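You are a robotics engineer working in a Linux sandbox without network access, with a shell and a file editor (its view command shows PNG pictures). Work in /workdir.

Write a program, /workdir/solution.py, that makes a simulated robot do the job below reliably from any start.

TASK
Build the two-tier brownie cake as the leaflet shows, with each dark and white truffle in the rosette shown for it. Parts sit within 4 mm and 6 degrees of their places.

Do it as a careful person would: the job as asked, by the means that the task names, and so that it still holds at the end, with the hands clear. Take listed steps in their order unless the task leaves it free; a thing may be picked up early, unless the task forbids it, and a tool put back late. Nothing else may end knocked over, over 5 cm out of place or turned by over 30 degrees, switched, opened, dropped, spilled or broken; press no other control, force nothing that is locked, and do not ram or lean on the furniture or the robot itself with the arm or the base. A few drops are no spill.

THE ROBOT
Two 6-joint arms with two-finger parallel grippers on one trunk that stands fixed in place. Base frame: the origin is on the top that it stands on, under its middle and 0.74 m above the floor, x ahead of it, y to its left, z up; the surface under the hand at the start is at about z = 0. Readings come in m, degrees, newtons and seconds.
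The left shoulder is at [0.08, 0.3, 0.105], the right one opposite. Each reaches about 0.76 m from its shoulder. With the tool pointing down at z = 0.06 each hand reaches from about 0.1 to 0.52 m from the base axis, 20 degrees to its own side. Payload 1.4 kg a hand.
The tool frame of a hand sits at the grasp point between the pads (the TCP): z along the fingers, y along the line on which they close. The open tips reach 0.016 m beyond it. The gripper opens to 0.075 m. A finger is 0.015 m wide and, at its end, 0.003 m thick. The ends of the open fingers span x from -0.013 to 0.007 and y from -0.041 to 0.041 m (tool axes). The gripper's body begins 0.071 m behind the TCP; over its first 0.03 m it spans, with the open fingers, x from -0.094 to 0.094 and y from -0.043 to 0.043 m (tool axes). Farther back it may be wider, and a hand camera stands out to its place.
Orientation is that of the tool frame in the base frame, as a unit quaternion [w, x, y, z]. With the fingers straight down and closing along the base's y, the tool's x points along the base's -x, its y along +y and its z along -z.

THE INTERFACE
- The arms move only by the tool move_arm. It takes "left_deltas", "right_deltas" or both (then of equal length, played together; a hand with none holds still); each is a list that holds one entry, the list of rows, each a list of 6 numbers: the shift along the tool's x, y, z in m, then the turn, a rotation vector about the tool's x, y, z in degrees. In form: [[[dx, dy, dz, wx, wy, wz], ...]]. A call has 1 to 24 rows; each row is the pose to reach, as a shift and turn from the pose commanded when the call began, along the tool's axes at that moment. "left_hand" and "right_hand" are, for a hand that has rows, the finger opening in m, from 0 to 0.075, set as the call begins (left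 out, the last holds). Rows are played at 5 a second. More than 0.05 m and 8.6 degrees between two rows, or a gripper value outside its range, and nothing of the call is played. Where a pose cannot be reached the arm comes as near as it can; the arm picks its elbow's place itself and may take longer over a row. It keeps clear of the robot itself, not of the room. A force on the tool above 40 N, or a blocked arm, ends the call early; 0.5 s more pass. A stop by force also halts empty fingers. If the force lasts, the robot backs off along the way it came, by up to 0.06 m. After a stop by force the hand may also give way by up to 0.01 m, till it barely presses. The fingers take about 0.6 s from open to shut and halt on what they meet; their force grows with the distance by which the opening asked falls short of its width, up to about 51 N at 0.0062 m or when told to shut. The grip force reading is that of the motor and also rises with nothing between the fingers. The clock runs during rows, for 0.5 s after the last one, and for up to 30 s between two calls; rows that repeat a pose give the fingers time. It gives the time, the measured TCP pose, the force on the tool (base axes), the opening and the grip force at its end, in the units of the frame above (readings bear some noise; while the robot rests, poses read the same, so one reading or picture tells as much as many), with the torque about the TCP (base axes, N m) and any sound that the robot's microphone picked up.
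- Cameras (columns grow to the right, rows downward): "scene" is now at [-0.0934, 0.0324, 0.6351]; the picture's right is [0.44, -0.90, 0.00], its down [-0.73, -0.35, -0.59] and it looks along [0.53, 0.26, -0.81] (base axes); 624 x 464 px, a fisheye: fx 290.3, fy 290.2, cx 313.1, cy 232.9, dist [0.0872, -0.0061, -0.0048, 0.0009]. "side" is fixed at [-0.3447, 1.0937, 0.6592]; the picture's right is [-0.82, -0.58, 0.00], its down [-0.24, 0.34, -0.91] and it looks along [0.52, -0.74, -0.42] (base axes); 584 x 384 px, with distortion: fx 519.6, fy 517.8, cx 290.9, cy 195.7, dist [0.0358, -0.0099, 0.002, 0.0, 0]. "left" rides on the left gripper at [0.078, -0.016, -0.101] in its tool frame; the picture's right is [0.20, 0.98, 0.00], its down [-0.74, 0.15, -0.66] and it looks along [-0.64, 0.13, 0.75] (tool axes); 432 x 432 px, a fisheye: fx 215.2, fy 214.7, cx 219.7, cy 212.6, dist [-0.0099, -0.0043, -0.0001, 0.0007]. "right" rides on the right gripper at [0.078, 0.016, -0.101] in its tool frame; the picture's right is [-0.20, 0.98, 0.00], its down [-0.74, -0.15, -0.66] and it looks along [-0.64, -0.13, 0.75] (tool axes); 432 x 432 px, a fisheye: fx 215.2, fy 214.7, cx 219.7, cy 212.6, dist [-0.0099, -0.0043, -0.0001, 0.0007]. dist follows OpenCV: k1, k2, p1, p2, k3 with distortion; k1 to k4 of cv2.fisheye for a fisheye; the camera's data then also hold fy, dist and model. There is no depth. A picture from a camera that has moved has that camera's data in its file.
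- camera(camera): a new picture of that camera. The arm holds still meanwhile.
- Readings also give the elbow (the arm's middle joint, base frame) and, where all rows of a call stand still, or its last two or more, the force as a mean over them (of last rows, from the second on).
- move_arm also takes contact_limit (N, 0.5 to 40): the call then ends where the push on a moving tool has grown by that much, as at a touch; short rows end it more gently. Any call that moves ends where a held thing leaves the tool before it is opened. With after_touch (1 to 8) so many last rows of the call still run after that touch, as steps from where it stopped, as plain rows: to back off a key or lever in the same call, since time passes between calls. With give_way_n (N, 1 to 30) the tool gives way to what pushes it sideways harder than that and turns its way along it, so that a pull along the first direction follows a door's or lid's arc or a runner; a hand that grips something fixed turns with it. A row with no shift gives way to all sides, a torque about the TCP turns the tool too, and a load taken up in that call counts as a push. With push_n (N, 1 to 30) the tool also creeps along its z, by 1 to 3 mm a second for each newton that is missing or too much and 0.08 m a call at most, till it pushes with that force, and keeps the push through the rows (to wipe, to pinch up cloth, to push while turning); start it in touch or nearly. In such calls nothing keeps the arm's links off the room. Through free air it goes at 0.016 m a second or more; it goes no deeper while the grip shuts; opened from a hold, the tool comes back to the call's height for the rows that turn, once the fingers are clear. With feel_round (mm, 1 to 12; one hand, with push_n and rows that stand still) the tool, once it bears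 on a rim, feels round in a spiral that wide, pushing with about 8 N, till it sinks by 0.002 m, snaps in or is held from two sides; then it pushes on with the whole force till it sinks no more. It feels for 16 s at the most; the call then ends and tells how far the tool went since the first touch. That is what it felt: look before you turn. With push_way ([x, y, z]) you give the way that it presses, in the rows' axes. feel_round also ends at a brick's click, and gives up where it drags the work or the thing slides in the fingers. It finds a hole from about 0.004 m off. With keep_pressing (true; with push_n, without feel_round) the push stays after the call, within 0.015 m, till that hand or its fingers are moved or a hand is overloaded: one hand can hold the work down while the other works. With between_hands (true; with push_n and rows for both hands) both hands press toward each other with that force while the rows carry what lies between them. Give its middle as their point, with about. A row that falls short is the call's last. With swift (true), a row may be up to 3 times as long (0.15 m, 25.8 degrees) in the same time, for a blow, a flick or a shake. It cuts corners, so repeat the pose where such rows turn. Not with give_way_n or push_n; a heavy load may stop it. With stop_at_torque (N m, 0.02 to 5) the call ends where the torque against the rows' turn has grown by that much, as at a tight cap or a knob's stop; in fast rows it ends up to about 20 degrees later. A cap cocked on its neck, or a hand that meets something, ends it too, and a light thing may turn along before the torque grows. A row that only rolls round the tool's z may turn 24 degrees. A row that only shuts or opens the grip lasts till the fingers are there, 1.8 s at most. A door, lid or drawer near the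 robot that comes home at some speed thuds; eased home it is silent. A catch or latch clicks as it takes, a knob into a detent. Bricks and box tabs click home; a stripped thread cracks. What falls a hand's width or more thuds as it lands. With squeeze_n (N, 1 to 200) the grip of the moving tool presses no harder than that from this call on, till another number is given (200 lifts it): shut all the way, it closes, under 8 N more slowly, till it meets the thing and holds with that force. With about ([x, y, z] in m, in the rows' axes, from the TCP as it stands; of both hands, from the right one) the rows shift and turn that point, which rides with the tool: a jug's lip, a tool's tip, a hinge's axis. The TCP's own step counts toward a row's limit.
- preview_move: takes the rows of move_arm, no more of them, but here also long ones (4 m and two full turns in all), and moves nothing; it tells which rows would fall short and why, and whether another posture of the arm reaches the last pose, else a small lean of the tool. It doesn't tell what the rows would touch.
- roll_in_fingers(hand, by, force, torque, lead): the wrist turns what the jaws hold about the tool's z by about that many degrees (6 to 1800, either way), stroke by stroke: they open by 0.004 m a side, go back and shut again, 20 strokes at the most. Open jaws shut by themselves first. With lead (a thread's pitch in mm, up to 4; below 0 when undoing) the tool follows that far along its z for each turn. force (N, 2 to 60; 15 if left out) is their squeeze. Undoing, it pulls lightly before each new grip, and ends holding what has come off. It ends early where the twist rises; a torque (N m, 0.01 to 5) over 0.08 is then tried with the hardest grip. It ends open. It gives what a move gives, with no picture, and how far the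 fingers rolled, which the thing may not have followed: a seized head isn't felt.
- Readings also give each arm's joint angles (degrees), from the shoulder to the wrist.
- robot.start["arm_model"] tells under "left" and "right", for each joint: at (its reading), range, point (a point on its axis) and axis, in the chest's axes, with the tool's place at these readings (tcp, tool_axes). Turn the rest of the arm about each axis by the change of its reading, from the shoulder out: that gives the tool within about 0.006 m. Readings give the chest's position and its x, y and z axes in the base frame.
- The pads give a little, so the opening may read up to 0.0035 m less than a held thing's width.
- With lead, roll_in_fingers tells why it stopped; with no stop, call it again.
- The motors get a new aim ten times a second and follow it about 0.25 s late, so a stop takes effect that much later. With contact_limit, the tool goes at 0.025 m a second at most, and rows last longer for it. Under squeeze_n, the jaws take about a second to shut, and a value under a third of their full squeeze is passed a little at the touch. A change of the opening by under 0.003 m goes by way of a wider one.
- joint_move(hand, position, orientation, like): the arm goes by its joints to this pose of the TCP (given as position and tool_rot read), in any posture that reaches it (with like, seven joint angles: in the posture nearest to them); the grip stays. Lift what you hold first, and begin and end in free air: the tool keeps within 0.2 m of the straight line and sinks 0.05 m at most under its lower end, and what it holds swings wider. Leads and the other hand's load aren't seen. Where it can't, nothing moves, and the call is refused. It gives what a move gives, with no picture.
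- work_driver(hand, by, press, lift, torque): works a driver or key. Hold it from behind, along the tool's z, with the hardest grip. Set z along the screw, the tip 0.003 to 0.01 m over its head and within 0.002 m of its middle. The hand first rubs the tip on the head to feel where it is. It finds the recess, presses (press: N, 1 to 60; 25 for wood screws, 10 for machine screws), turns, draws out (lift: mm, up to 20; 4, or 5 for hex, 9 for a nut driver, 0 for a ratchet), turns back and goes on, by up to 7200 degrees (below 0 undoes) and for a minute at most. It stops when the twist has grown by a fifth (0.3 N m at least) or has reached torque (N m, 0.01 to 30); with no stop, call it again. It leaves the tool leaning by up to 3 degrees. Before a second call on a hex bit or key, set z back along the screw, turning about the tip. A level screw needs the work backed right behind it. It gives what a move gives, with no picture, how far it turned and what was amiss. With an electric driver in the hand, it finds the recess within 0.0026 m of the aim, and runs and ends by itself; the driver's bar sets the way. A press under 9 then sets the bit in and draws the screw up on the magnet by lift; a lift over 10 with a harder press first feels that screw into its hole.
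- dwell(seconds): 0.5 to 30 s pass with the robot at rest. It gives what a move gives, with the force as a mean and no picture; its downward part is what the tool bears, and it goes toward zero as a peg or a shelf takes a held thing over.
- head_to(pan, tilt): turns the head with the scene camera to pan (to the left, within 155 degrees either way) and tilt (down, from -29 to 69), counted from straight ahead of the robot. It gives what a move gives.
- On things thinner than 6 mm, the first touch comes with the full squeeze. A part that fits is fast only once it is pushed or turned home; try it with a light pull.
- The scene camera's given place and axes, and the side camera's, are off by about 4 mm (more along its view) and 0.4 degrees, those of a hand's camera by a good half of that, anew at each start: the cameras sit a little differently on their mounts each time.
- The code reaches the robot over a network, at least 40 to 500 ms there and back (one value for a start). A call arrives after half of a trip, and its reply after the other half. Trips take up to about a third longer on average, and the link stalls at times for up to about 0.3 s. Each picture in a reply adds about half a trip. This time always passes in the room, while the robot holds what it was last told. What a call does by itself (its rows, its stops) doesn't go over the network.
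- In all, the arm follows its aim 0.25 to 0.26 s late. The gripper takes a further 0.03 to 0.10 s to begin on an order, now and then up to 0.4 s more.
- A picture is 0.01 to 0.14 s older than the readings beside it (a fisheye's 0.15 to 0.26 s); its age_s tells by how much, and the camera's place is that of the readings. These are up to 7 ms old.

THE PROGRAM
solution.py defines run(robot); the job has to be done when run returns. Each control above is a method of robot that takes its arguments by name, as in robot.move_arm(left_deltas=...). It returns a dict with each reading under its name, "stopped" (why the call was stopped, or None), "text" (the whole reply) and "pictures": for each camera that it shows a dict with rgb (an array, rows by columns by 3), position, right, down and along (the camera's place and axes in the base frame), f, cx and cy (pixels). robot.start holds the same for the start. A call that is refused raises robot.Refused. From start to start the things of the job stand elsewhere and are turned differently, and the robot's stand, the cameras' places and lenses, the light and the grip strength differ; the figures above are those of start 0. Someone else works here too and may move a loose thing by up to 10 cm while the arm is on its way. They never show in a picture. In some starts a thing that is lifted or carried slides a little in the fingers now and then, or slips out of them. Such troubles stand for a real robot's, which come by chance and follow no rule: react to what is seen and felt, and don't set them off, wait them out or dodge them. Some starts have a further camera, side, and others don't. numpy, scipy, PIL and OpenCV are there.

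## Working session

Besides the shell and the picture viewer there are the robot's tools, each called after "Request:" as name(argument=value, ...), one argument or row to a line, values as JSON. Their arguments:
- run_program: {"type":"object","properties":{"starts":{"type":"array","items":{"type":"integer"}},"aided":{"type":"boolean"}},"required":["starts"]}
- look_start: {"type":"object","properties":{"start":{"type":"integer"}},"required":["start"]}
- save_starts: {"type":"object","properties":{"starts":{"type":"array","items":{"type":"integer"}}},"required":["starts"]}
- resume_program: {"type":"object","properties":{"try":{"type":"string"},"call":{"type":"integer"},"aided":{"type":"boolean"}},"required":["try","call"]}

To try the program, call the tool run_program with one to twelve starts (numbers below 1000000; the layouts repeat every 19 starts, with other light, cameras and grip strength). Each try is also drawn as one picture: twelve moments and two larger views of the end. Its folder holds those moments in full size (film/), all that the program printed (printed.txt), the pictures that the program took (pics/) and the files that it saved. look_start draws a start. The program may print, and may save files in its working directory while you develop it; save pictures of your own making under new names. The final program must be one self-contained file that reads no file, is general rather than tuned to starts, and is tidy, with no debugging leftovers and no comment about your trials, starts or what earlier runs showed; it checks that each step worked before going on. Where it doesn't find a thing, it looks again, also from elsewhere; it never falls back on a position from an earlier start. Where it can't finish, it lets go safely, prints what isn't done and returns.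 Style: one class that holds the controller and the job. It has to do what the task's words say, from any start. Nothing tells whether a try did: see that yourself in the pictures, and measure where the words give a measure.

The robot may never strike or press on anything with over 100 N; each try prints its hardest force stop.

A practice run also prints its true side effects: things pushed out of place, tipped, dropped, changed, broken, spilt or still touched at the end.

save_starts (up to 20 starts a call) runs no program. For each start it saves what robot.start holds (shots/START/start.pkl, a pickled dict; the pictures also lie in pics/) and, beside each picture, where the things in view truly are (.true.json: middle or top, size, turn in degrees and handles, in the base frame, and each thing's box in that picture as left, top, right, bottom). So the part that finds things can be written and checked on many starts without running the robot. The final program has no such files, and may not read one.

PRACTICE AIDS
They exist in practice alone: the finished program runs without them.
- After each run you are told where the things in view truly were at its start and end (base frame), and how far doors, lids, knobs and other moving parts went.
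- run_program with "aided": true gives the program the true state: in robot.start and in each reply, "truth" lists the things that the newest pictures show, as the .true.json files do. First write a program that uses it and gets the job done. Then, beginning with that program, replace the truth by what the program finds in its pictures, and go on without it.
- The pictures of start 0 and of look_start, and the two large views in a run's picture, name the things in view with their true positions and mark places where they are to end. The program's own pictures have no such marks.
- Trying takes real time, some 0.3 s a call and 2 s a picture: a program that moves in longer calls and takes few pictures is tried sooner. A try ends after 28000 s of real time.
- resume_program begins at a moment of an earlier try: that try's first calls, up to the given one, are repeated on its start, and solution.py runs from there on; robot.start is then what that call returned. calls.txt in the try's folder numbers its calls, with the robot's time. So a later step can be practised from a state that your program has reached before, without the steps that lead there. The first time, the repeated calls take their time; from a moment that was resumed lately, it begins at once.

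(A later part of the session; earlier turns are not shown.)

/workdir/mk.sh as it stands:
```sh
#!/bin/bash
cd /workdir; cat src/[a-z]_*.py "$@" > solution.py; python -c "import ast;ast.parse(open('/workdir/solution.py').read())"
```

```bash
cd /workdir && cat src/f_look.py; cat dev_base.py; cat sd; cat chk.py
```

```text
    # -------------------------------------------------------------- looking

    def eye(self, arm, source, errors):
        """A camera's true pose: a hand camera's from the arm's posture, the scene camera's from its given pose."""
        if arm is None:
            return source @ pose(errors[..., :3], errors[..., 3:])
        return true_tool(arm, source, errors) @ arm.mount @ pose(errors[..., 12:15], errors[..., 15:])

    def look(self, arm=None, masked=True):
        """A view from this arm's hand, or from the head."""
        name = arm.name if arm else "scene"
        picture = self.call("camera", camera=name)["pictures"][name]
        given = camera_pose(picture)
        if arm:
            arm.mount = inverse(arm.reading) @ given if arm.mount is None else arm.mount
            self.doubt[arm.slots[:6], arm.slots[:6]] += 0.02 ** 2
            self.locate(arm, solve(arm, given @ inverse(arm.mount), arm.motors, read_tool, 3)[0])
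        view = make_view(picture, given)
        view.arm, view.source = arm, arm.q if arm else given
        self.refresh(view)
        for each in self.arms if masked else []:
            balls = arm_balls(each, each.q, each.width)[:ELBOW + 3 if each is arm else None]
            balls = np.vstack([balls, beads(50, (0, 0, 20), (0, 0, 70)) + np.r_[each.points[0, :2], 0, 0]])
            distances = np.linalg.norm(balls[:, :3] - view.T[:3, 3], axis=1)
            sizes = view.focus[0] * (balls[:, 3] + (0.006 if each.calibrated else 0.014)) / distances
            for pixel, size in zip(project(view, balls[:, :3]), sizes):
                cv2.circle(view.blind, tuple(pixel.clip(-5000, 5000).astype(int).tolist()), int(size) + 1, 1, -1)
        grey = table_grey(view, self.bodies())
        self.greys[name] = self.greys.get(name, np.full(3, 128)) if grey is None else grey
        view.hue = hues(view.tone, self.greys[name])
        return view

    def refresh(self, view):
        arm = view.arm
        view.T = self.eye(arm, view.source, arm.errors if arm else self.scene_errors)
        if arm:
            view.tool = true_tool(arm, view.source)
            view.bodies = hand_bodies(view.tool, arm.width)

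    def learn(self, view, thing, fit):
        """A Kalman step on the errors of arms and cameras and on the things' places, from one view of one thing."""
        arm = view.arm
        errors = arm.errors if arm else self.scene_errors
        own = np.r_[arm.slots if arm else self.scene_slots, thing.slots]
        seen = inverse(view.T) @ fit.T

        def nudged(T, change):
            return upright(T[:3, 3] + change * [1, 1, 0], change[..., 2] / DEG) @ pose(-T[:3, 3]) @ T

        def misfit(x):
            return gap(self.eye(arm, view.source, errors + x[..., :-3]) @ seen, nudged(thing.T, x[..., -3:]))

        loose = (spread(0.3, 0.06) if thing is self.cake else spread(8, 2) if thing.kind is LEAFLET
                 else spread(0.5 if arm else 3, 0.3))
        noise = np.linalg.inv(fit.info + np.eye(6)) * (1 if thing is self.cake else 2) + np.diag(loose ** 2)
        for moved in (False, True):
            doubt = self.doubt.copy()
            doubt[thing.slots, thing.slots] += moved * LOST ** 2
            x = np.zeros(len(doubt))
            for _ in range(3):
                slope = (misfit(x[own] + 1e-5 * np.eye(len(own))) - misfit(x[own])).T / 1e-5
                surprise = slope @ x[own] - misfit(x[own])
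                wander = slope[:, :6] * (0.07 if arm else 0)
                expected = slope @ doubt[np.ix_(own, own)] @ slope.T + noise + wander @ wander.T
                gain = doubt[:, own] @ slope.T @ np.linalg.inv(expected)
                x = gain @ surprise
            fit.surprise = surprise @ np.linalg.solve(expected, surprise); fit.moved = moved  #DEV
            if surprise @ np.linalg.solve(expected, surprise) < 40:
                self.doubt = doubt - gain @ expected @ gain.T
                self.scene_errors = self.scene_errors + x[self.scene_slots]
                for each in self.arms:
                    each.errors = each.errors + x[each.slots]
                for each in self.things:
                    each.T = None if each.T is None else nudged(each.T, x[each.slots])
                self.settle()
                self.refresh(view)
                fit.T = view.T @ seen
                return True
        return False

    def see(self, view, thing, rough=False):
        """Finds the thing near its known place and learns from it; returns its pose as this view shows it, or None."""
        sort, bodies = thing.kind, self.around_it(thing)
        if thing.base is not None and thing.base.kind in FIXTURES:
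            T = self.see(view, thing.base)
            return None if T is None else T @ thing.local
        near = spread([5, 5, 2], [0.6, 0.6, 3]), lambda: level_moves(view, thing.T, 0.013)
        far = near[0], lambda: level_moves(view, thing.T, 0.04, TWISTS)
        wide = spread(30, 6), lambda: camera_swings(view, thing.T)
        fixture = view.arm and sort in FIXTURES
        further = [wide] if view.arm and sort is CAKE else [far] if fixture else []
        for doubt, moves in [wide] if rough else [near] + further:
            fit = match(view, sort, thing.T, doubt, bodies, moves())
            self.last = fit  #DEV
            if fit.score < (0.7 if fixture else 0.5) or fit.share < (0.12 if sort is CAKE else 0.3):
                continue
            if thing.base is not None:
                return fit.T
            if colouring(view, sort, fit.T, bodies) > 0.25 and self.learn(view, thing, fit):
                steady = match(view, sort, thing.T, spread([2, 2, 0.6], [0.15, 0.15, 1]), bodies)
                return steady.T if steady.score > 0.5 else fit.T
        return None

    def review(self, view):
        """Follows the things on the table that this view shows, drops those that are gone and looks for the missing."""
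        for thing in self.things:
            if thing.T is None or thing.base is not None or (view.arm and thing.kind is LEAFLET):
                continue
            points, bodies = carry(thing.T, thing.kind.patches[0][0]), self.around_it(thing)
            close = not view.arm or np.linalg.norm(thing.T[:3, 3] - view.T[:3, 3]) < 0.35
            if close and visible(view, points, bodies, 4 * MM).mean() > 0.7 and self.see(view, thing) is None:
                gone = colouring(view, thing.kind, thing.T, bodies) < 0.35 or not (view.arm or thing is self.cake)
                other = None if gone else sighting(view, thing.kind, bodies)
                if gone or other and np.linalg.norm(gap(other.T, thing.T)[:3]) > 0.013:
                    self.say("GONE", thing.kind.name, thing.T[:3, 3] * 1e3)  #DEV
                    self.put(thing, None)
        for thing in self.missing():
            if thing.kind.ring is None:
                self.see_at_home(view, thing)
            elif fit := sighting(view, thing.kind, self.bodies()):
                self.say("found", thing.kind.name, fit.T[:3, 3] * 1e3, "m%.2f s%.2f h%.2f" % (fit.merit, fit.score, fit.share), level=2)  #DEV
                self.put(thing, upright(fit.T[:3, 3] * [1, 1, 0], heading(fit.T[:3, 0])))
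                self.learn(view, thing, fit)

    def see_at_home(self, view, thing):
        """Finds a lost part again if this view shows, from nearby, that it has dropped back into its rack or holder."""
        store, local = thing.home
        if store.T is not None and np.linalg.norm(store.T[:3, 3] - view.T[:3, 3]) < 0.35:
            T = store.T @ local
            fit = match(view, thing.kind, T, spread([2, 2, 1.5], 2), self.bodies(), level_moves(view, T, 0.006))
            self.say("home", thing.kind.name, "s%.2f h%.2f c%.2f" % (fit.score, fit.share, colouring(view, thing.kind, fit.T, self.bodies())))  #DEV
            least = 0.55 if thing.kind is PILLAR else 0.73
            if fit.score > least and fit.share > 0.35 and is_filled(view, thing.kind, fit.T):
                self.put(thing, T, store)

    def survey(self):
        """Looks over the table from the head, and from the hands, swinging the arms about while anything is missing."""
        ready = [arm for arm in self.arms if arm.calibrated]
        for swing in (0, -60, -95, -30, 50) if ready else (0, -60):
            for arm in self.arms:
                self.park(arm, swing)
            for arm in [None] + ready:
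                self.review(self.look(arm))
                if not self.missing():
                    return

    def search(self, thing):
        """Looks closely for a missing thing: where it was last, then all over the table."""
        places = table_points(0.2, (0.16, 0.6), (-0.45, 0.76))
        for place in places if thing.last is None else [thing.last, *places]:
            arm = self.nearer(place)
            if thing.T is None and self.face(arm, place, 0, 20, 0.13):
                self.review(self.look(arm))
        self.require(thing)

    def nearer(self, place):
        """The arm that has this place at the handier distance."""
        return min(self.arms, key=lambda arm: abs(np.linalg.norm(place - arm.points[0]) - 0.36))

    def require(self, thing):
        if thing.T is None:
            raise Trouble(f"the {thing.kind.name} is not to be seen")

    def face(self, arm, target, turn, pitch, distance, slope=38):
        """Brings the hand's camera, clear of everything, to see the target nearly as wished; tells whether it could."""
        distances, asides = (0.06, 0.09, 0.11, 0.13, 0.16, 0.2, 0.25, 0.32, 0.39), (0.035, -0.02, -0.07, -0.14)
        wishes = np.array(list(product(range(-90, 91, 15), range(0, 61, 10), asides, [0], distances)))
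        poses = pointing(target, heading(target - arm.points[0]) + wishes[:, 0], wishes[:, 1]) @ pose(-wishes[:, 2:])
        q, good = solve(arm, poses)
        good &= q[:, 2] > BENT
        good[good] = self.room(arm, q[good], OPEN, later=True) > (0.025 if arm.calibrated else 0.045)
        if not good.any():
            return False
        steep = np.arcsin(unit(carry(poses, LENS)[:, 0] - target)[:, 2]) / DEG
        costs = np.abs(wishes - [turn, pitch, 0.035, 0, distance]) @ [0.5, 1, 100, 0, 400] + 5 * (slope - steep).clip(0)
        self.go(arm, q[good][(costs + self.random.uniform(0, 10, len(q)))[good].argmin()], OPEN)
        return True

    def see_rest(self, thing):
        """Finds how a fallen truffle lies, which only shows from low down and from two sides.

        One that is upside down is taken for an upright one that still counts as fallen.
        """
        arm, middle, seen = self.nearer(thing.T[:3, 3]), waist(thing.T), []
        for turn in (-45, 45, 0, -90, 90):
            self.face(arm, middle[:3, 3], turn, 50, 0.06, slope=15)
            view, doubt = self.look(arm), spread([4, 4, 1], [0.6, 0.6, 8])
            fits = [match(view, thing.kind, T, doubt, self.bodies(thing), level_moves(view, T, 0.015), middle)
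                    for T in middle @ RESTS]
            seen += [fits] if fits[0].share > 0.7 else []
            self.say("rest", np.array([fit.score * 100 for fit in fits]).round(), "h%.2f" % fits[0].share, "elev %.0f" % (np.arcsin(unit(view.T[:3, 3] - middle[:3, 3])[2]) / DEG), self.versus(thing.kind, thing.T))  #DEV
            if len(seen) == 2:
                break
        scores = np.mean([[fit.score for fit in fits] for fits in seen or [fits]], 0) + 0.04 * np.eye(len(RESTS))[0]
        rest = scores.argmax()
        if not seen or scores[rest] < 0.5:
            self.put(thing, None)
            raise Trouble(f"the {thing.kind.name} is not where it was")
        facing = upright(-WAIST, heading(middle[:3, 3] - arm.points[0]))
        self.put(thing, waist(seen[-1][rest].T) @ (RESTS[rest] if rest > 1 else facing))
        thing.fallen = rest > 0

    def calibrate(self, arm):
        """Learns the arm's errors by viewing the cake from several sides."""
        wishes = [(0, 20, 0.12), (-60, 10, 0.11), (60, 10, 0.11), (45, 40, 0.12),
                  (0, 0, 0.09), (-45, 40, 0.12), (0, 40, 0.2)]
        seen = 0
        for wish in wishes + wishes[:3]:
            self.face(arm, self.cake.T[:3, 3] + CAKE_TOP * UP, *wish)
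            if self.see(self.look(arm), self.cake, rough=seen < 3) is None:
                self.say("cake not seen %.2f %.2f" % (self.last.score, self.last.share))  #DEV
                self.survey()
                self.require(self.cake)
            else:
                seen += 1
            if seen == len(wishes):
                break
        arm.calibrated, arm.lessons = seen >= 3, arm.lessons + 1


# ================================================================== DEV
import pickle, time, traceback
np.set_printoptions(linewidth=200, suppress=True, precision=1)
NAMES = {'glazed brownie cake': CAKE, 'cake pillar': PILLAR, 'tier plate': PLATE, 'brownie layer': BROWNIE, 'coffee sponge layer': COFFEE,
         'iced top layer': ICED, 'pink candle': CANDLE, 'chocolate plaque': PLAQUE, 'dark truffle': DARK, 'white truffle': WHITE}
LOG = []; SAID = []
_match = match
def match(view, sort, guess, doubt, bodies, moves=None, pivot=None, margin=1.5 * MM):
    r = _match(view, sort, guess, doubt, bodies, moves, pivot, margin)
    LOG.append(('match', dict(views=[(view.id, view.T.copy(), view.bodies)], kind=sort.name, guess=guess, doubt=doubt, bodies=[(b.planes.astype('f4'), b.middle, b.radius) for b in bodies if np.linalg.norm(b.middle - guess[:3, 3]) < .15 + b.radius],
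                              reach=moves is not None, pivot=pivot, margin=margin, T=r.T.copy(), score=r.score, share=r.share)))
    return r
class Dev(CakeBuilder):
    calls = 0; clock = 0; truth = []
    def call(self, control, **k):
        self.calls += 1; r = super().call(control, **k); self.clock = r.get('time_s', self.clock)
        if 'truth' in r: self.truth = r['truth']
        if r.get('stopped') or 'thud' in r['text'] or 'click' in r['text']: self.say('NOTE', r.get('stopped'), [l for l in r['text'].split('\n') if 'thud' in l or 'click' in l])
        LOG.append(('call', dict(n=self.calls, control=control, args=k, reply={a: b for a, b in r.items() if a not in ('pictures', 'text')},
                                 arms=[dict(q=a.q.copy(), aim=a.aim.copy(), tool=self.tool(a), errors=a.errors.copy(), grip=a.grip, held=a.held and a.held.kind.name) for a in self.arms])))
        return r
    def look(self, arm=None, **k):
        v = super().look(arm, **k); v.id = self.calls
        LOG.append(('view', dict(id=v.id, rgb=v.rgb, blind=np.packbits(v.blind), T=v.T.copy(), focus=v.focus, centre=v.centre, bend=v.bend, arm=arm and arm.name, source=v.source,
                                 tool=getattr(v, 'tool', None), width=arm and arm.width, truth=self.truth, mount=arm and arm.mount, grey=self.greys[arm.name if arm else 'scene'],
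                                 things=[(t.kind.name, t.T, None if t.base is None else t.base.kind.name, getattr(t, 'local', None), t.site is not None) for t in self.things])))
        return v
    def say(self, *a, level=1):
        SAID.append('%d[%d %.0fs] ' % (level, self.calls, self.clock) + ' '.join(map(str, a)))
    def tell(self, what, thing, T):
        f = getattr(self, 'last', None)
        if f: self.say(what, thing.kind.name, None if T is None or thing.T is None else gap(T, thing.T) * ([1e3] * 3 + [57] * 3), 's%.2f h%.2f chi %.0f%s' % (f.score, f.share, getattr(f, 'surprise', -1), ' MOVED' * getattr(f, 'moved', 0)), level=2 if T is not None else 1)
    def versus(self, sort, T):
        c = T[:3, 3] + T[:3, 2] * sort.height / 2; C = [t for t in self.truth if NAMES.get(t['name']) is sort]
        if not C: return ''
        t = min(C, key=lambda t: np.linalg.norm(c - t['centre'])); return 'TRUE %s tilt %s yaw %s' % (((t['centre'] - c) * 1e3).round(0), t['tilt'], t['yaw'])
def run(robot):
    b = Dev(robot); t = time.process_time()
    try: b.build()
    except Exception: b.say('CRASH', traceback.format_exc()[-1200:])
    b.say('cpu', round(time.process_time() - t)); pickle.dump(LOG, open('log.pkl', 'wb')); open('said.txt', 'w').write('\n'.join(SAID) + '\n')
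    print(SAID[-1], 'troubles', sum('TROUBLE' in s for s in SAID), 'crash' * any('CRASH' in s for s in SAID))
#!/bin/bash
# sd run start maxlevel [from to]
f=$(ls -d /workdir/runs/$(printf %03d $1)_start$2)/said.txt
awk -v L=${3:-1} -v A=${4:-0} -v B=${5:-99999} '{ if (match($0,/^[0-9]\[[0-9]+/)) {l=substr($0,1,1); n=substr($0,3,RLENGTH-2)+0; s=substr($0,2)} else s=$0; if (l<=L && n>=A && n<=B) print s}' $f | sed -E 's/ +/ /g; s/\[ /[/g; s/ \]/]/g; s/\. / /g; s/\.\]/]/g; s/ [0-9]+s\]/]/' | cut -c1-${W:-170}
import sys,numpy as np
# line: start | cake x y yaw | 3 pillars x y | plate x y yaw | brownie coffee iced candle x y | plaque x y yaw | D W D W D W x y   (mm)
for l in sys.stdin:
    v=[float(x) for x in l.replace('|',' ').split()]
    if not v: continue
    st,c,yaw=int(v[0]),np.array(v[1:3]),v[3]; a=np.radians(yaw); R=np.array([[np.cos(a),-np.sin(a)],[np.sin(a),np.cos(a)]])
    loc=lambda p:(np.reshape(p,(-1,2))-c)@R; ring=lambda r,A:r*np.c_[np.cos(np.radians(A)),np.sin(np.radians(A))]
    near=lambda P,Q:np.linalg.norm(P[:,None]-Q,axis=2).min(0).max()
    tr=loc(v[24:36]); w=lambda x,m:(x+m/2)%m-m/2
    print(st,'pillar %.1f plate %.1f/%d deg'%(near(loc(v[4:10]),ring(32.9,[90,210,330])),np.linalg.norm(loc(v[10:12])),w(v[12]-yaw,120)),
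      'layers+candle',np.linalg.norm(loc(v[13:21]),axis=1).round(1),'plaque %.1f/%d deg'%(np.linalg.norm(loc(v[21:23])-[0,-86.4]),w(v[23]-yaw,360)),
      'dark %.1f white %.1f'%(near(tr[::2],ring(75.8,[60,180,300])),near(tr[1::2],ring(75.8,[0,120,240]))))
```

```bash
cd /workdir && ./mk.sh dev_base.py x11.py && tail -8 solution.py
```

```text
    print(SAID[-1], 'troubles', sum('TROUBLE' in s for s in SAID), 'crash' * any('CRASH' in s for s in SAID))
VIEWS = 9
del STEPS[10:]
_run = run
def run(robot):
    global END_ON
    END_ON += np.random.default_rng(int(robot.start['pictures']['scene']['rgb'].sum())).choice([-.003, .003, 0])
    print('END_ON', END_ON); _run(robot)
```

Request:
run_program(
  starts=[124,125,126,127,128,129],
  aided=true,
)

```text
start 124: the program ran to its end; ended at 878 s after 395 calls; force stops 0; side effects: none; picture: runs/030_start124/film.png
truly, at the start (base frame, m): glazed brownie cake middle [0.323, 0.147, 0.031], turned -86.0 degrees; cake pillar middle [0.46, 0.46, 0.052], turned -90.0 degrees; cake pillar middle [0.46, 0.415, 0.052], turned -90.0 degrees; cake pillar middle [0.46, 0.37, 0.052], turned -90.0 degrees; tier plate middle [0.193, 0.367, 0.031], turned -25.0 degrees; brownie layer middle [0.348, 0.374, 0.01], turned 82.0 degrees; coffee sponge layer middle [0.478, -0.086, 0.01], turned 97.0 degrees; iced top layer middle [0.18, -0.132, 0.013], turned 153.0 degrees; pink candle middle [0.385, -0.195, 0.039], turned -90.0 degrees; chocolate plaque middle [0.385, -0.244, 0.022], turned -90.0 degrees; dark truffle middle [0.514, -0.151, 0.011], turned -4.0 degrees; white truffle middle [0.454, -0.307, 0.011], turned -13.0 degrees; dark truffle middle [0.3, -0.15, 0.011], turned 124.0 degrees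; white truffle middle [0.23, -0.245, 0.011], turned -74.0 degrees; dark truffle middle [0.33, -0.082, 0.011], turned 105.0 degrees; white truffle middle [0.323, -0.272, 0.011], turned -153.0 degrees
truly, at the end (base frame, m): glazed brownie cake middle [0.323, 0.147, 0.031], turned -86.0 degrees; cake pillar middle [0.355, 0.15, 0.064], turned -176.0 degrees; cake pillar middle [0.304, 0.174, 0.064], turned -175.0 degrees; cake pillar middle [0.309, 0.118, 0.064], turned -146.0 degrees; tier plate middle [0.193, 0.367, 0.031], turned -25.0 degrees; brownie layer middle [0.348, 0.374, 0.01], turned 82.0 degrees; coffee sponge layer middle [0.478, -0.086, 0.01], turned 97.0 degrees; iced top layer middle [0.18, -0.132, 0.013], turned 153.0 degrees; pink candle middle [0.385, -0.195, 0.039], turned -90.0 degrees; chocolate plaque middle [0.236, 0.14, 0.07], turned -86.0 degrees; dark truffle middle [0.26, 0.105, 0.063], turned 0.0 degrees; white truffle middle [0.386, 0.191, 0.063], turned 35.0 degrees; dark truffle middle [0.318, 0.224, 0.063], turned 158.0 degrees; white truffle middle [0.255, 0.181, 0.063], turned 43.0 degrees; dark truffle middle [0.391, 0.114, 0.063], turned 139.0 degrees; white truffle middle [0.328, 0.072, 0.063], turned -99.0 degrees
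END_ON 0.0043
The white truffle did not go down; lifting it to try again.
1[395 878s] cpu 40 troubles 0

start 125: the program ran to its end; ended at 830 s after 391 calls; force stops 0; side effects: none; picture: runs/030_start125/film.png
truly, at the start (base frame, m): glazed brownie cake middle [0.334, 0.135, 0.031], turned -91.0 degrees; cake pillar middle [0.46, 0.46, 0.052], turned -90.0 degrees; cake pillar middle [0.46, 0.415, 0.052], turned -90.0 degrees; cake pillar middle [0.46, 0.37, 0.052], turned -90.0 degrees; tier plate middle [0.328, 0.347, 0.031], turned 39.0 degrees; brownie layer middle [0.181, 0.368, 0.01], turned 112.0 degrees; coffee sponge layer middle [0.299, -0.111, 0.01], turned -105.0 degrees; iced top layer middle [0.509, 0.084, 0.013], turned 103.0 degrees; pink candle middle [0.385, -0.195, 0.039], turned -90.0 degrees; chocolate plaque middle [0.385, -0.244, 0.022], turned -90.0 degrees; dark truffle middle [0.45, -0.022, 0.011], turned -156.0 degrees; white truffle middle [0.428, -0.357, 0.011], turned -11.0 degrees; dark truffle middle [0.59, -0.06, 0.011], turned 141.0 degrees; white truffle middle [0.246, -0.33, 0.011], turned 98.0 degrees; dark truffle middle [0.435, -0.122, 0.011], turned -21.0 degrees; white truffle middle [0.251, -0.229, 0.011], turned -19.0 degrees
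truly, at the end (base frame, m): glazed brownie cake middle [0.334, 0.135, 0.031], turned -91.0 degrees; cake pillar middle [0.366, 0.135, 0.064], turned 179.0 degrees; cake pillar middle [0.318, 0.165, 0.064], turned 179.0 degrees; cake pillar middle [0.317, 0.107, 0.064], turned -137.0 degrees; tier plate middle [0.328, 0.347, 0.031], turned 39.0 degrees; brownie layer middle [0.181, 0.368, 0.01], turned 112.0 degrees; coffee sponge layer middle [0.299, -0.111, 0.01], turned -105.0 degrees; iced top layer middle [0.509, 0.084, 0.013], turned 103.0 degrees; pink candle middle [0.385, -0.195, 0.039], turned -90.0 degrees; chocolate plaque middle [0.247, 0.138, 0.07], turned -91.0 degrees; dark truffle middle [0.399, 0.096, 0.063], turned -128.0 degrees; white truffle middle [0.401, 0.173, 0.063], turned 49.0 degrees; dark truffle middle [0.267, 0.1, 0.063], turned -172.0 degrees; white truffle middle [0.27, 0.176, 0.063], turned 133.0 degrees; dark truffle middle [0.335, 0.212, 0.063], turned 59.0 degrees; white truffle middle [0.332, 0.06, 0.063], turned 52.0 degrees
END_ON 0.0013
The white truffle did not go down; lifting it to try again.
Looking again, as the dark truffle is not where it was.
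1[391 829s] cpu 50 troubles 1

start 126: the program ran to its end; ended at 692 s after 355 calls; force stops 0; side effects: none; picture: runs/030_start126/film.png
truly, at the start (base frame, m): glazed brownie cake middle [0.288, 0.103, 0.031], turned -91.0 degrees; cake pillar middle [0.41, 0.41, 0.052], turned -90.0 degrees; cake pillar middle [0.41, 0.365, 0.052], turned -90.0 degrees; cake pillar middle [0.41, 0.32, 0.052], turned -90.0 degrees; tier plate middle [0.533, 0.393, 0.031], turned 82.0 degrees; brownie layer middle [0.221, 0.334, 0.01], turned -99.0 degrees; coffee sponge layer middle [0.223, -0.079, 0.01], turned -166.0 degrees; iced top layer middle [0.34, -0.122, 0.013], turned 73.0 degrees; pink candle middle [0.335, -0.245, 0.039], turned -90.0 degrees; chocolate plaque middle [0.335, -0.294, 0.022], turned -90.0 degrees; dark truffle middle [0.255, -0.161, 0.011], turned 85.0 degrees; white truffle middle [0.249, -0.256, 0.011], turned -166.0 degrees; dark truffle middle [0.255, -0.317, 0.011], turned -56.0 degrees; white truffle middle [0.411, -0.255, 0.011], turned 38.0 degrees; dark truffle middle [0.46, -0.208, 0.011], turned -154.0 degrees; white truffle middle [0.349, -0.052, 0.011], turned -166.0 degrees
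truly, at the end (base frame, m): glazed brownie cake middle [0.288, 0.103, 0.031], turned -91.0 degrees; cake pillar middle [0.321, 0.103, 0.064], turned 179.0 degrees; cake pillar middle [0.272, 0.132, 0.064], turned 180.0 degrees; cake pillar middle [0.271, 0.075, 0.064], turned -136.0 degrees; tier plate middle [0.533, 0.393, 0.031], turned 82.0 degrees; brownie layer middle [0.221, 0.334, 0.01], turned -99.0 degrees; coffee sponge layer middle [0.223, -0.079, 0.01], turned -166.0 degrees; iced top layer middle [0.34, -0.122, 0.013], turned 73.0 degrees; pink candle middle [0.335, -0.245, 0.039], turned -90.0 degrees; chocolate plaque middle [0.201, 0.105, 0.07], turned -90.0 degrees; dark truffle middle [0.354, 0.065, 0.063], turned 108.0 degrees; white truffle middle [0.223, 0.142, 0.063], turned -92.0 degrees; dark truffle middle [0.221, 0.067, 0.063], turned 2.0 degrees; white truffle middle [0.355, 0.141, 0.063], turned 143.0 degrees; dark truffle middle [0.29, 0.18, 0.063], turned -79.0 degrees; white truffle middle [0.286, 0.028, 0.063], turned -137.0 degrees
END_ON 0.0013
Looking again, as the white truffle is not where it was.
The white truffle did not go down; lifting it to try again.
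The plaque has slid in the fingers; allowing for that.
1[355 692s] cpu 39 troubles 1

start 127: the program ran to its end; ended at 704 s after 362 calls; force stops 0; side effects: none; picture: runs/030_start127/film.png
truly, at the start (base frame, m): glazed brownie cake middle [0.33, 0.15, 0.031], turned -90.0 degrees; cake pillar middle [0.46, 0.46, 0.052], turned -90.0 degrees; cake pillar middle [0.46, 0.415, 0.052], turned -90.0 degrees; cake pillar middle [0.46, 0.37, 0.052], turned -90.0 degrees; tier plate middle [0.344, 0.39, 0.031], turned 121.0 degrees; brownie layer middle [0.441, 0.577, 0.01], turned -176.0 degrees; coffee sponge layer middle [0.115, -0.008, 0.01], turned -55.0 degrees; iced top layer middle [0.375, -0.355, 0.013], turned -103.0 degrees; pink candle middle [0.385, -0.195, 0.039], turned -90.0 degrees; chocolate plaque middle [0.385, -0.244, 0.022], turned -90.0 degrees; dark truffle middle [0.479, 0.078, 0.011], turned 88.0 degrees; white truffle middle [0.136, 0.157, 0.011], turned 94.0 degrees; dark truffle middle [0.239, -0.253, 0.011], turned -81.0 degrees; white truffle middle [0.418, -0.046, 0.011], turned 162.0 degrees; dark truffle middle [0.465, -0.165, 0.011], turned 97.0 degrees; white truffle middle [0.271, -0.093, 0.011], turned 121.0 degrees
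truly, at the end (base frame, m): glazed brownie cake middle [0.33, 0.15, 0.031], turned -90.0 degrees; cake pillar middle [0.363, 0.15, 0.064], turned 180.0 degrees; cake pillar middle [0.313, 0.179, 0.064], turned 180.0 degrees; cake pillar middle [0.314, 0.122, 0.064], turned -135.0 degrees; tier plate middle [0.344, 0.39, 0.031], turned 121.0 degrees; brownie layer middle [0.441, 0.577, 0.01], turned -176.0 degrees; coffee sponge layer middle [0.115, -0.008, 0.01], turned -55.0 degrees; iced top layer middle [0.375, -0.355, 0.013], turned -103.0 degrees; pink candle middle [0.385, -0.195, 0.039], turned -90.0 degrees; chocolate plaque middle [0.243, 0.151, 0.07], turned -90.0 degrees; dark truffle middle [0.395, 0.112, 0.063], turned 58.0 degrees; white truffle middle [0.33, 0.075, 0.063], turned 96.0 degrees; dark truffle middle [0.264, 0.112, 0.063], turned 12.0 degrees; white truffle middle [0.263, 0.189, 0.063], turned 175.0 degrees; dark truffle middle [0.331, 0.226, 0.063], turned 126.0 degrees; white truffle middle [0.395, 0.188, 0.063], turned 166.0 degrees
END_ON 0.0043
1[362 704s] cpu 40 troubles 0

start 128: the program ran to its end; ended at 722 s after 355 calls; force stops 0; side effects: none; picture: runs/030_start128/film.png
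truly, at the start (base frame, m): glazed brownie cake middle [0.261, 0.144, 0.031], turned -77.0 degrees; cake pillar middle [0.46, 0.46, 0.052], turned -90.0 degrees; cake pillar middle [0.46, 0.415, 0.052], turned -90.0 degrees; cake pillar middle [0.46, 0.37, 0.052], turned -90.0 degrees; tier plate middle [0.268, 0.411, 0.031], turned 99.0 degrees; brownie layer middle [0.55, 0.398, 0.01], turned 89.0 degrees; coffee sponge layer middle [0.267, -0.082, 0.01], turned 78.0 degrees; iced top layer middle [0.489, -0.019, 0.013], turned -158.0 degrees; pink candle middle [0.385, -0.195, 0.039], turned -90.0 degrees; chocolate plaque middle [0.385, -0.244, 0.022], turned -90.0 degrees; dark truffle middle [0.335, -0.185, 0.011], turned -93.0 degrees; white truffle middle [0.273, -0.179, 0.011], turned 32.0 degrees; dark truffle middle [0.286, -0.301, 0.011], turned -77.0 degrees; white truffle middle [0.541, -0.204, 0.011], turned -66.0 degrees; dark truffle middle [0.464, -0.148, 0.011], turned -145.0 degrees; white truffle middle [0.448, 0.142, 0.011], turned 7.0 degrees
truly, at the end (base frame, m): glazed brownie cake middle [0.261, 0.144, 0.031], turned -77.0 degrees; cake pillar middle [0.293, 0.151, 0.064], turned 178.0 degrees; cake pillar middle [0.239, 0.168, 0.064], turned 177.0 degrees; cake pillar middle [0.251, 0.112, 0.064], turned -153.0 degrees; tier plate middle [0.268, 0.411, 0.031], turned 99.0 degrees; brownie layer middle [0.55, 0.398, 0.01], turned 89.0 degrees; coffee sponge layer middle [0.267, -0.082, 0.01], turned 78.0 degrees; iced top layer middle [0.489, -0.019, 0.013], turned -158.0 degrees; pink candle middle [0.385, -0.195, 0.039], turned -90.0 degrees; chocolate plaque middle [0.176, 0.127, 0.07], turned -78.0 degrees; dark truffle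 middle [0.205, 0.093, 0.063], turned -34.0 degrees; white truffle middle [0.318, 0.196, 0.063], turned 58.0 degrees; dark truffle middle [0.334, 0.121, 0.063], turned -4.0 degrees; white truffle middle [0.189, 0.167, 0.063], turned -7.0 degrees; dark truffle middle [0.244, 0.218, 0.063], turned -106.0 degrees; white truffle middle [0.277, 0.07, 0.063], turned -10.0 degrees
END_ON 0.0043
1[355 722s] cpu 37 troubles 0

start 129: the program ran to its end; ended at 1036 s after 405 calls; force stops 0; side effects: none; picture: runs/030_start129/film.png
truly, at the start (base frame, m): glazed brownie cake middle [0.276, 0.156, 0.031], turned 93.0 degrees; cake pillar middle [0.46, 0.46, 0.052], turned -90.0 degrees; cake pillar middle [0.46, 0.415, 0.052], turned -90.0 degrees; cake pillar middle [0.46, 0.37, 0.052], turned -90.0 degrees; tier plate middle [0.284, 0.372, 0.031], turned -13.0 degrees; brownie layer middle [0.345, 0.541, 0.01], turned 10.0 degrees; coffee sponge layer middle [0.158, -0.18, 0.01], turned -2.0 degrees; iced top layer middle [0.548, -0.263, 0.013], turned -162.0 degrees; pink candle middle [0.385, -0.195, 0.039], turned -90.0 degrees; chocolate plaque middle [0.385, -0.244, 0.022], turned -90.0 degrees; dark truffle middle [0.215, -0.023, 0.011], turned -132.0 degrees; white truffle middle [0.287, -0.061, 0.011], turned -115.0 degrees; dark truffle middle [0.446, -0.182, 0.011], turned -9.0 degrees; white truffle middle [0.262, -0.116, 0.011], turned -175.0 degrees; dark truffle middle [0.403, -0.076, 0.011], turned 129.0 degrees; white truffle middle [0.434, -0.022, 0.011], turned -19.0 degrees
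truly, at the end (base frame, m): glazed brownie cake middle [0.276, 0.156, 0.031], turned 93.0 degrees; cake pillar middle [0.244, 0.154, 0.064], turned 168.0 degrees; cake pillar middle [0.295, 0.128, 0.064], turned 168.0 degrees; cake pillar middle [0.291, 0.185, 0.064], turned -132.0 degrees; tier plate middle [0.284, 0.372, 0.031], turned -13.0 degrees; brownie layer middle [0.345, 0.541, 0.01], turned 10.0 degrees; coffee sponge layer middle [0.158, -0.18, 0.01], turned -2.0 degrees; iced top layer middle [0.548, -0.263, 0.013], turned -162.0 degrees; pink candle middle [0.385, -0.195, 0.039], turned -90.0 degrees; chocolate plaque middle [0.363, 0.161, 0.07], turned 92.0 degrees; dark truffle middle [0.208, 0.191, 0.063], turned -117.0 degrees; white truffle middle [0.272, 0.232, 0.063], turned -117.0 degrees; dark truffle middle [0.279, 0.08, 0.063], turned 40.0 degrees; white truffle middle [0.213, 0.114, 0.063], turned -148.0 degrees; dark truffle middle [0.341, 0.197, 0.063], turned 159.0 degrees; white truffle middle [0.345, 0.122, 0.063], turned -22.0 degrees
END_ON 0.0043
1[405 1036s] cpu 43 troubles 0
```

```bash
cd /workdir; for s in 124 125 126 127 128 129; do echo "== $s"; W=200 ./sd 30 $s 1 | grep -E "along|SHIFT|shifted|TROUBLE|CHECK plaque"; done
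```

```text
== 124
[348] CHECK plaque [0.4 2.5 1.2 -1.4 -0.3 -0.4] s0.93 h0.62 True TRUE [6 7 0] tilt 0 yaw -85.0
[351] along right [-3.3 0.5 0.6] s0.94 h0.69 eye [-2.6 -119 135.4]
[353] along right [-2.9 0.5 0.7] s0.97 h0.62 eye [49.4 -169.4 146]
[360] along left [-3.2 0.5 0.5] s0.96 h0.63 eye [41.9 -112.6 134.8]
[362] along left [-3.1 0.3 0.1] s1.00 h0.65 eye [9.3 -95.8 151.4]
[362] === SHIFT -3.1 left pitch 4 cost 0.4
[373] shifted [3.8 -0.7 2]
[378] CHECK plaque [-0.2 -0.9 0.4 -0.3 -0.7 0] s0.94 h0.60 True TRUE [4 4 -0] tilt 0 yaw -86.0
[382] along left [0.7 0.1 0.2] s1.00 h0.64 eye [8.5 -119.1 133.8]
[384] along left [0.6 -0.1 -0.1] s0.89 h0.62 eye [8.7 -95.6 154.7]
[390] along right [0.6 0.2 0.3] s0.98 h0.64 eye [-2 -118.4 135.2]
[392] along right [0.8 0.5 0.4] s0.97 h0.60 eye [35.6 -143.6 130.1]
== 125
[241] TROUBLE the dark truffle is not where it was
[375] CHECK plaque [-0.5 1.3 0.5 -0.7 0.1 0.1] s0.95 h0.61 True TRUE [1 0 -0] tilt 0 yaw -91.0
[378] along right [-0.7 0.1 0] s0.95 h0.63 eye [1.2 -125 139]
[380] along right [-0.6 0.1 0] s0.98 h0.64 eye [1.7 -124.7 133.7]
[387] along left [-1 0.2 0.2] s0.93 h0.59 eye [31.4 -114.4 135.4]
[389] along left [-1.5 -0.1 -0.1] s0.95 h0.60 eye [60.9 -109.9 157.5]
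== 126
[200] TROUBLE the white truffle is not where it was
[338] CHECK plaque [-0.3 1.1 0.5 0.3 0.5 0.3] s0.91 h0.61 True TRUE [0 3 -0] tilt 0 yaw -90.0
[342] along right [-0.1 0.4 0.6] s1.00 h0.61 eye [-25.5 -118.8 137.1]
[344] along right [-0.3 0.2 0] s0.97 h0.62 eye [0.2 -99 154.1]
[351] along left [-0.3 0.3 0.3] s0.98 h0.64 eye [1.8 -119.3 133.4]
[353] along left [0.1 -0.1 0] s0.98 h0.60 eye [29 -91.5 152.8]
== 127
[317] CHECK plaque [0.4 2.8 1.3 -1.3 -0.1 -0.2] s0.93 h0.62 True TRUE [7 -1 -0] tilt 0 yaw -90.0
[320] along right [-3.5 0.6 0.6] s0.97 h0.63 eye [43.6 -146 143.1]
[322] along right [-3.2 0.5 0.6] s1.00 h0.63 eye [55.1 -166.1 149.5]
[329] along left [-3.4 0.3 0.5] s0.93 h0.62 eye [27.9 -114.5 134.2]
[331] along left [-3.4 0.3 0.1] s0.96 h0.60 eye [21.6 -73.6 197.5]
[331] === SHIFT -3.4 left pitch 4 cost 0.5
[340] shifted [2.8 -0.1 1.6]
[345] CHECK plaque [0.3 -0.1 0.2 -0.4 -0.9 -0.9] s0.96 h0.60 True TRUE [5 -4 -0] tilt 0 yaw -90.0
[349] along left [-0.6 0.1 0.1] s0.94 h0.59 eye [26.1 -115.8 136.6]
[351] along left [-0.4 -0 0.1] s1.00 h0.59 eye [24.1 -92.9 154.4]
[357] along right [-1.1 0.3 0.1] s0.91 h0.58 eye [71.8 -115.7 160.8]
[359] along right [-0.7 0.3 0.3] s0.92 h0.62 eye [55 -165.6 150.1]
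== 128
[339] CHECK plaque [-0.7 1.5 0.8 -0.9 -0.1 -0.7] s0.89 h0.61 True TRUE [-6 2 -0] tilt 0 yaw -78.0
[342] along right [-1.5 0.3 0.3] s0.92 h0.62 eye [18.4 -119.3 135]
[344] along right [-1.4 0 0] s0.97 h0.62 eye [-12.2 -97.2 155.1]
[351] along left [-1.8 0.1 0.3] s0.86 h0.64 eye [0.8 -119.4 134.7]
[353] along left [-1.6 0.2 0.1] s0.89 h0.60 eye [-31.3 -121.4 156.8]
== 129
[355] CHECK plaque [-0.5 -0.3 0.1 0.1 -0.1 0.3] s0.77 h0.58 True TRUE [2 -9 -0] tilt 0 yaw 93.0
[359] along left [-5.6 -0.5 -0] s1.00 h0.66 eye [-25.1 115.2 137.3]
[361] along left [-5.6 -0.1 -0.1] s0.97 h0.65 eye [-2.4 70.6 170.2]
[368] along right [-4.9 -0.7 -0.2] s1.00 h0.62 eye [-38.3 130.5 116.4]
[370] along right [-5 -0.6 -0.2] s0.84 h0.61 eye [-40 130 113.9]
[370] === SHIFT -5.3 left pitch 8 cost 1.0
[383] shifted [5.3 0.2 1.5]
[388] CHECK plaque [1.1 0.5 -0 0.5 -1.3 -2.7] s0.80 h0.60 True TRUE [3 -3 0] tilt 0 yaw 92.0
[392] along left [0.6 -0.6 0] s0.97 h0.61 eye [-25.1 115.9 138.5]
[394] along left [0.4 0.1 -0.3] s0.96 h0.58 eye [-21.2 68.8 170.8]
[400] along right [1.3 -0.8 0.1] s0.96 h0.60 eye [-40.7 129.8 116.1]
[402] along right [1.1 -0.8 0] s1.00 h0.61 eye [-39.9 129.2 116.3]
```

```bash
cd /workdir && ls runs | sed 's/_start.*//' | uniq -c | tr '\n' ' '; echo; grep -l "slipped out" runs/*/printed.txt runs/*/said.txt 2>/dev/null; echo ---; grep -c "thud" runs/*/said.txt 2>/dev/null | grep -v ":0"; echo ---; grep -h "SLID" runs/*/said.txt | awk '{print $NF}' | sort -n | tr '\n' ' '; ls runs/028_start124; head -c 1500 runs/028_start124/printed.txt
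```

```text
      1 002       1 003       1 004       3 005       1 006       1 007       1 008       3 009       3 010       2 011       2 012       3 013       1 015       4 016       8 017      12 018       1 019       1 020      12 021       1 022      12 023       3 024       2 025       2 026       2 027      12 028       6 030 
runs/027_start106/printed.txt
runs/027_start111/printed.txt
runs/027_start106/said.txt
runs/027_start111/said.txt
---
---
3.5246211177662885 3.6098836277480286 3.627952735284254 3.652522597479946 3.8704009308092036 3.9380342186097206 4.628750211380067 5.249496039453849 5.274617097846254 5.519083892067789 5.5515005496428875 5.987858670241875 6.752034690535785 6.84747945099673 7.271102620667783 7.660987701977151 9.020597512605754 10.482238556048525 calls.txt
film
film.png
pics
printed.txt
solution.py
The pillar has slid in the fingers; allowing for that.
Looking again, as the white truffle is not where it was.
The plaque did not go down; lifting it to try again.
```

```bash
cd /workdir && for r in 017 018 021 023 024 030; do echo "== $r"; grep -h "TROUBLE" runs/${r}_*/said.txt | sed -E 's/^[^ ]* [0-9]+s\] //' | cut -c1-90 | sort | uniq -c | sort -rn; done; cat runs/028_*/printed.txt | sort | uniq -c
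```

```text
== 017
     17 TROUBLE the left arm cannot reach there
     10 TROUBLE the right arm cannot reach there
      1 TROUBLE the white truffle is not where it was
      1 TROUBLE the right arm stopped: stopped in row 6 (right hand): the held thing left the tool
      1 TROUBLE the left arm stopped: stopped in row 5 (left hand): the force on the tool passed i
      1 TROUBLE the iced top layer is not where it was
      1 TROUBLE the fingers did not close on the plaque
      1 TROUBLE no clear way for the left arm
== 018
      9 TROUBLE no white truffle can be taken to its place
      3 TROUBLE the cake is not where it was
      2 TROUBLE the white truffle is not where it was
      2 TROUBLE the pillar is not where it was
      2 TROUBLE the dark truffle is not where it was
      1 TROUBLE the iced top layer does not come down on the table
      1 TROUBLE the iced top layer cannot be put in place as it was held
      1 TROUBLE the fingers did not close on the plaque
      1 TROUBLE the brownie layer is not where it was
== 021
     14 TROUBLE the left arm stopped: row 3 (row 3: the arm would meet the robot's body; short by 
     10 TROUBLE the pillar is not where it was
      9 TROUBLE no dark truffle can be taken to its place
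      2 TROUBLE the white truffle is not where it was
      2 TROUBLE the left arm stopped: stopped in row 6 (left hand): the held thing left the tool; 
      2 TROUBLE the left arm stopped: row 4 (row 4: the arm would meet the robot's body; short by 
      2 TROUBLE the left arm stopped: row 2 (row 2: the arm would meet the robot's body; short by 
      2 TROUBLE the left arm stopped: row 1 (row 1: the arm would meet the robot's body; short by 
      1 TROUBLE the right arm stopped: row 2 (row 2: the arm would meet the robot's body; short by
      1 TROUBLE the right arm stopped: row 1 (row 1: the arm would meet the robot's body; short by
      1 TROUBLE the dark truffle is not where it was
      1 TROUBLE the cake is not where it was
      1 TROUBLE no pillar can be taken to its place
== 023
      3 TROUBLE the dark truffle is not where it was
      2 TROUBLE the white truffle is not where it was
      1 TROUBLE the brownie layer is not where it was
== 024
      1 TROUBLE the white truffle is not where it was
      1 TROUBLE the dark truffle is not where it was
== 030
      1 TROUBLE the white truffle is not where it was
      1 TROUBLE the dark truffle is not where it was
      1 Looking again, as the brownie layer is not where it was.
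      3 Looking again, as the white truffle is not where it was.
      1 The coffee sponge layer has slid in the fingers; allowing for that.
      1 The dark truffle did not go down; lifting it to try again.
      1 The iced top layer did not go down; lifting it to try again.
      1 The iced top layer has slid in the fingers; allowing for that.
      1 The pillar did not go down; lifting it to try again.
      2 The pillar has slid in the fingers; allowing for that.
      2 The plaque did not go down; lifting it to try again.
      1 The white truffle has slid in the fingers; allowing for that.
```

```bash
cd /workdir && cat src/a_geom.py | head -140; cat ed.py
```

```text
"""Builds the two-tier brownie cake with two soft arms, from pictures alone.

Lengths are in metres, joint angles, yaws and pitches in degrees, rotation vectors in radians.
A pose is a 4 x 4 matrix in the base frame; most helpers also take stacks of them.
"""
import re
from itertools import product
from types import SimpleNamespace as Record

import cv2
import numpy as np
from scipy.spatial import ConvexHull
from scipy.spatial.distance import cdist
from scipy.spatial.transform import Rotation

MM = 1e-3
DEG = np.pi / 180
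UP = np.array([0.0, 0.0, 1.0])


# ------------------------------------------------------------------ poses

def unit(v):
    return v / np.maximum(np.linalg.norm(v, axis=-1, keepdims=True), 1e-12)


def pose(place=(0, 0, 0), turn=(0, 0, 0)):
    """The pose with this origin and this rotation vector."""
    place, turn = np.broadcast_arrays(np.asarray(place, float), np.asarray(turn, float))
    T = np.zeros(place.shape[:-1] + (4, 4))
    T[..., :3, :3] = Rotation.from_rotvec(turn.reshape(-1, 3).copy()).as_matrix().reshape(T[..., :3, :3].shape)
    T[..., :3, 3] = place
    T[..., 3, 3] = 1
    return T


def upright(place, yaw=0.0):
    return pose(place, np.multiply.outer(yaw, UP) * DEG)


def pointing(place, yaw, pitch):
    """A tool that closes level, tipped by pitch from straight down toward the heading yaw."""
    return upright(place, yaw) @ pose(turn=np.multiply.outer(180 - np.asarray(pitch), [0, DEG, 0]))


def lifted(T, height):
    return pose(np.multiply.outer(height, UP)) @ T


def inverse(T):
    return np.linalg.inv(T)


def carry(T, points):
    return points @ np.swapaxes(T[..., :3, :3], -1, -2) + T[..., None, :3, 3]


def gap(A, B):
    """The shift and the rotation vector that lead from pose B to pose A, in the outer axes."""
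    R = A[..., :3, :3] @ np.swapaxes(B[..., :3, :3], -1, -2)
    turn = Rotation.from_matrix(R.reshape(-1, 3, 3)).as_rotvec().reshape(R.shape[:-1])
    return np.concatenate([A[..., :3, 3] - B[..., :3, 3], turn], -1)


def heading(v):
    return np.arctan2(v[..., 1], v[..., 0]) / DEG


def wrapped(angle):
    return (angle + 180) % 360 - 180


def tilt(T):
    return np.arccos(np.clip(T[2, 2], -1, 1)) / DEG


def spread(shift_mm, turn_deg):
    """Standard deviations of a pose."""
    return np.r_[np.broadcast_to(shift_mm, 3) * MM, np.broadcast_to(turn_deg, 3) * DEG]


def around(count, first=0.0):
    """Level unit vectors, evenly round a circle."""
    angle = (first + np.arange(count) * 360 / count) * DEG
    return np.c_[np.cos(angle), np.sin(angle), np.zeros(count)]


# ------------------------------------------------------------------ shapes (given in mm)

def lathe(*profile, sides=48):
    """Level circles of points, each given by radius and height."""
    return np.vstack([around(sides) * r + UP * z for r, z in profile]) * MM


def block(xs, ys, zs):
    """All points with these coordinates."""
    return np.array(list(product(xs, ys, zs)), float) * MM


def slab(xs, ys, zs, corner=5):
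    """A block with rounded upright edges."""
    ways = around(16, 11.25)
    inner = np.c_[np.where(ways[:, 0] < 0, xs[0] + corner, xs[1] - corner),
                  np.where(ways[:, 1] < 0, ys[0] + corner, ys[1] - corner)]
    return np.vstack([np.c_[inner + ways[:, :2] * corner * 1.02, np.full(16, z)] for z in zs]) * MM


def solid(corners):
    """A convex body: its bounding planes and a ball round it."""
    planes = np.unique(ConvexHull(corners).equations.round(6), axis=0)
    middle = (corners.min(0) + corners.max(0)) / 2
    return Record(planes=planes, middle=middle, radius=np.linalg.norm(corners - middle, axis=1).max())


def post(radius, foot, top):
    return solid(lathe((radius * 1.01, foot), (radius * 1.01, top), sides=16))


def placed(body, T, swell=0.0):
    return Record(planes=body.planes @ inverse(T) - [0, 0, 0, swell], radius=body.radius,
                  middle=T[:3, :3] @ body.middle + T[:3, 3])


def beads(radius, *corners):
    """Balls (x, y, z, radius) in a row along a chain of points."""
    rows = [np.linspace(a, b, int(np.ceil(np.linalg.norm(np.subtract(b, a)) / max(radius, 7))) + 1)
            for a, b in zip(corners, corners[1:] or corners)]
    points = np.unique(np.vstack(rows).round(3), axis=0)
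    return np.c_[points, np.full(len(points), radius)] * MM


def hoop(radius, z, thickness):
    """Balls along the inside of a round edge."""
    count = int(2 * np.pi * radius / max(1.4 * thickness, 9))
    return np.c_[around(count) * (radius - thickness) + UP * z, np.full(count, thickness)] * MM


def clearance(balls, bodies, most=0.05):
    """For each set of balls, the least room to any of the bodies."""
    room = np.full(balls.shape[:-1], most)
def sub(f,a,b,n=1):
    f='/workdir/src/'+[x for x in __import__('os').listdir('/workdir/src') if x.startswith(f+'_')][0]
    s=open(f).read(); assert a in s,(f,a); open(f,'w').write(s.replace(a,b,n))
def cut(f,a,z,b):
    f='/workdir/src/'+[x for x in __import__('os').listdir('/workdir/src') if x.startswith(f+'_')][0]
    s=open(f).read(); i=s.index(a); j=s.index(z,i+1) if z else len(s); open(f,'w').write(s[:i]+b+s[j:])
```

```bash
cd /workdir && for f in $(grep -l "left the tool" runs/0[12]*/said.txt); do echo "== $f"; grep -B7 -A3 "TROUBLE.*left the tool" $f | grep -v '^3' | cut -c1-190 | head -24; done 2>/dev/null | head -120
```

```text
== runs/017_start57/said.txt
2[385 808s] see tier plate [ 0.1 -0.   1.3 -0.  -0.1 -1.5] s0.89 h0.71 chi -1
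1[385 808s] CHECK brownie layer [ 0.2 -0.2 -1.2 -0.3 -0.1  0.1] s0.89 h0.64 TRUE [ 7. -3. -1.] tilt 0 yaw 52.0
1[385 808s] === coffee sponge layer right pitch 32.0 cost 4.7
2[390 823s] see coffee sponge layer [ 0.1  0.2 -0.4 -0.  -0.   0.2] s0.93 h1.00 chi 1
2[392 826s] see coffee sponge layer [ 0.1 -0.1 -0.6 -0.  -0.  -0. ] s0.92 h1.00 chi 2
2[396 833s] at grasp [ 2.7 -0.2  1.2  0.2 -0.6  0.1]
1[399 839s] NOTE stopped in row 6 (right hand): the held thing left the tool; the commanded pose is now the measured one []
1[399 839s] TROUBLE the right arm stopped: stopped in row 6 (right hand): the held thing left the tool; the commanded pose is now the measured one
2[406 851s] found coffee sponge layer [ 486.7 -322.4   -0.1] m1.00 s1.00 h1.00
1[406 851s] === coffee sponge layer right pitch 32.0 cost 5.0
2[410 861s] see coffee sponge layer [ 0.  -0.2 -0.6 -0.1 -0.1  0. ] s0.95 h1.00 chi 3
== runs/021_start102/said.txt
2[386 728s] see tier plate [ 0.1 -0.2  1.2  0.  -0.1 -0.4] s0.87 h0.69 chi -1
1[386 728s] CHECK brownie layer [ 0.3 -0.4 -1.  -0.3  0.2  0. ] s0.89 h0.65 
1[386 728s] === coffee sponge layer left pitch 24.0 cost 3.3
2[390 738s] see coffee sponge layer [ 0.5  0.5 -0.3 -0.   0.1 -0. ] s0.93 h1.00 chi 2
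2[392 740s] see coffee sponge layer [ 0.4  0.6 -0.4  0.   0.1 -0.1] s0.93 h1.00 chi 3
2[394 744s] at grasp [ 0.5  0.   1.  -0.2 -0.   0. ]
1[397 750s] NOTE stopped in row 6 (left hand): the held thing left the tool; the commanded pose is now the measured one []
1[397 750s] TROUBLE the left arm stopped: stopped in row 6 (left hand): the held thing left the tool; the commanded pose is now the measured one
2[407 767s] found coffee sponge layer [ 183.6 -143.2   -0. ] m1.00 s1.00 h1.00
1[407 767s] === coffee sponge layer left pitch 24.0 cost 3.6
2[411 780s] see coffee sponge layer [ 0.1 -0.1 -0.1 -0.1  0.1  0.1] s0.93 h1.00 chi 1
2[413 782s] see coffee sponge layer [-0.2 -0.  -0.4 -0.1  0.  -0.1] s0.93 h1.00 chi 1
2[415 786s] at grasp [-0.1 -0.6  0.8 -0.3 -0.1  0. ]
1[418 792s] NOTE stopped in row 6 (left hand): the held thing left the tool; the commanded pose is now the measured one []
1[418 792s] TROUBLE the left arm stopped: stopped in row 6 (left hand): the held thing left the tool; the commanded pose is now the measured one
2[426 808s] found coffee sponge layer [ 182.9 -143.8   -0.1] m1.00 s0.99 h1.00
1[426 808s] === coffee sponge layer left pitch 24.0 cost 3.7
2[430 822s] see coffee sponge layer [-0.  -0.  -0.3 -0.   0.1  0.1] s0.91 h1.00 chi 1
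```

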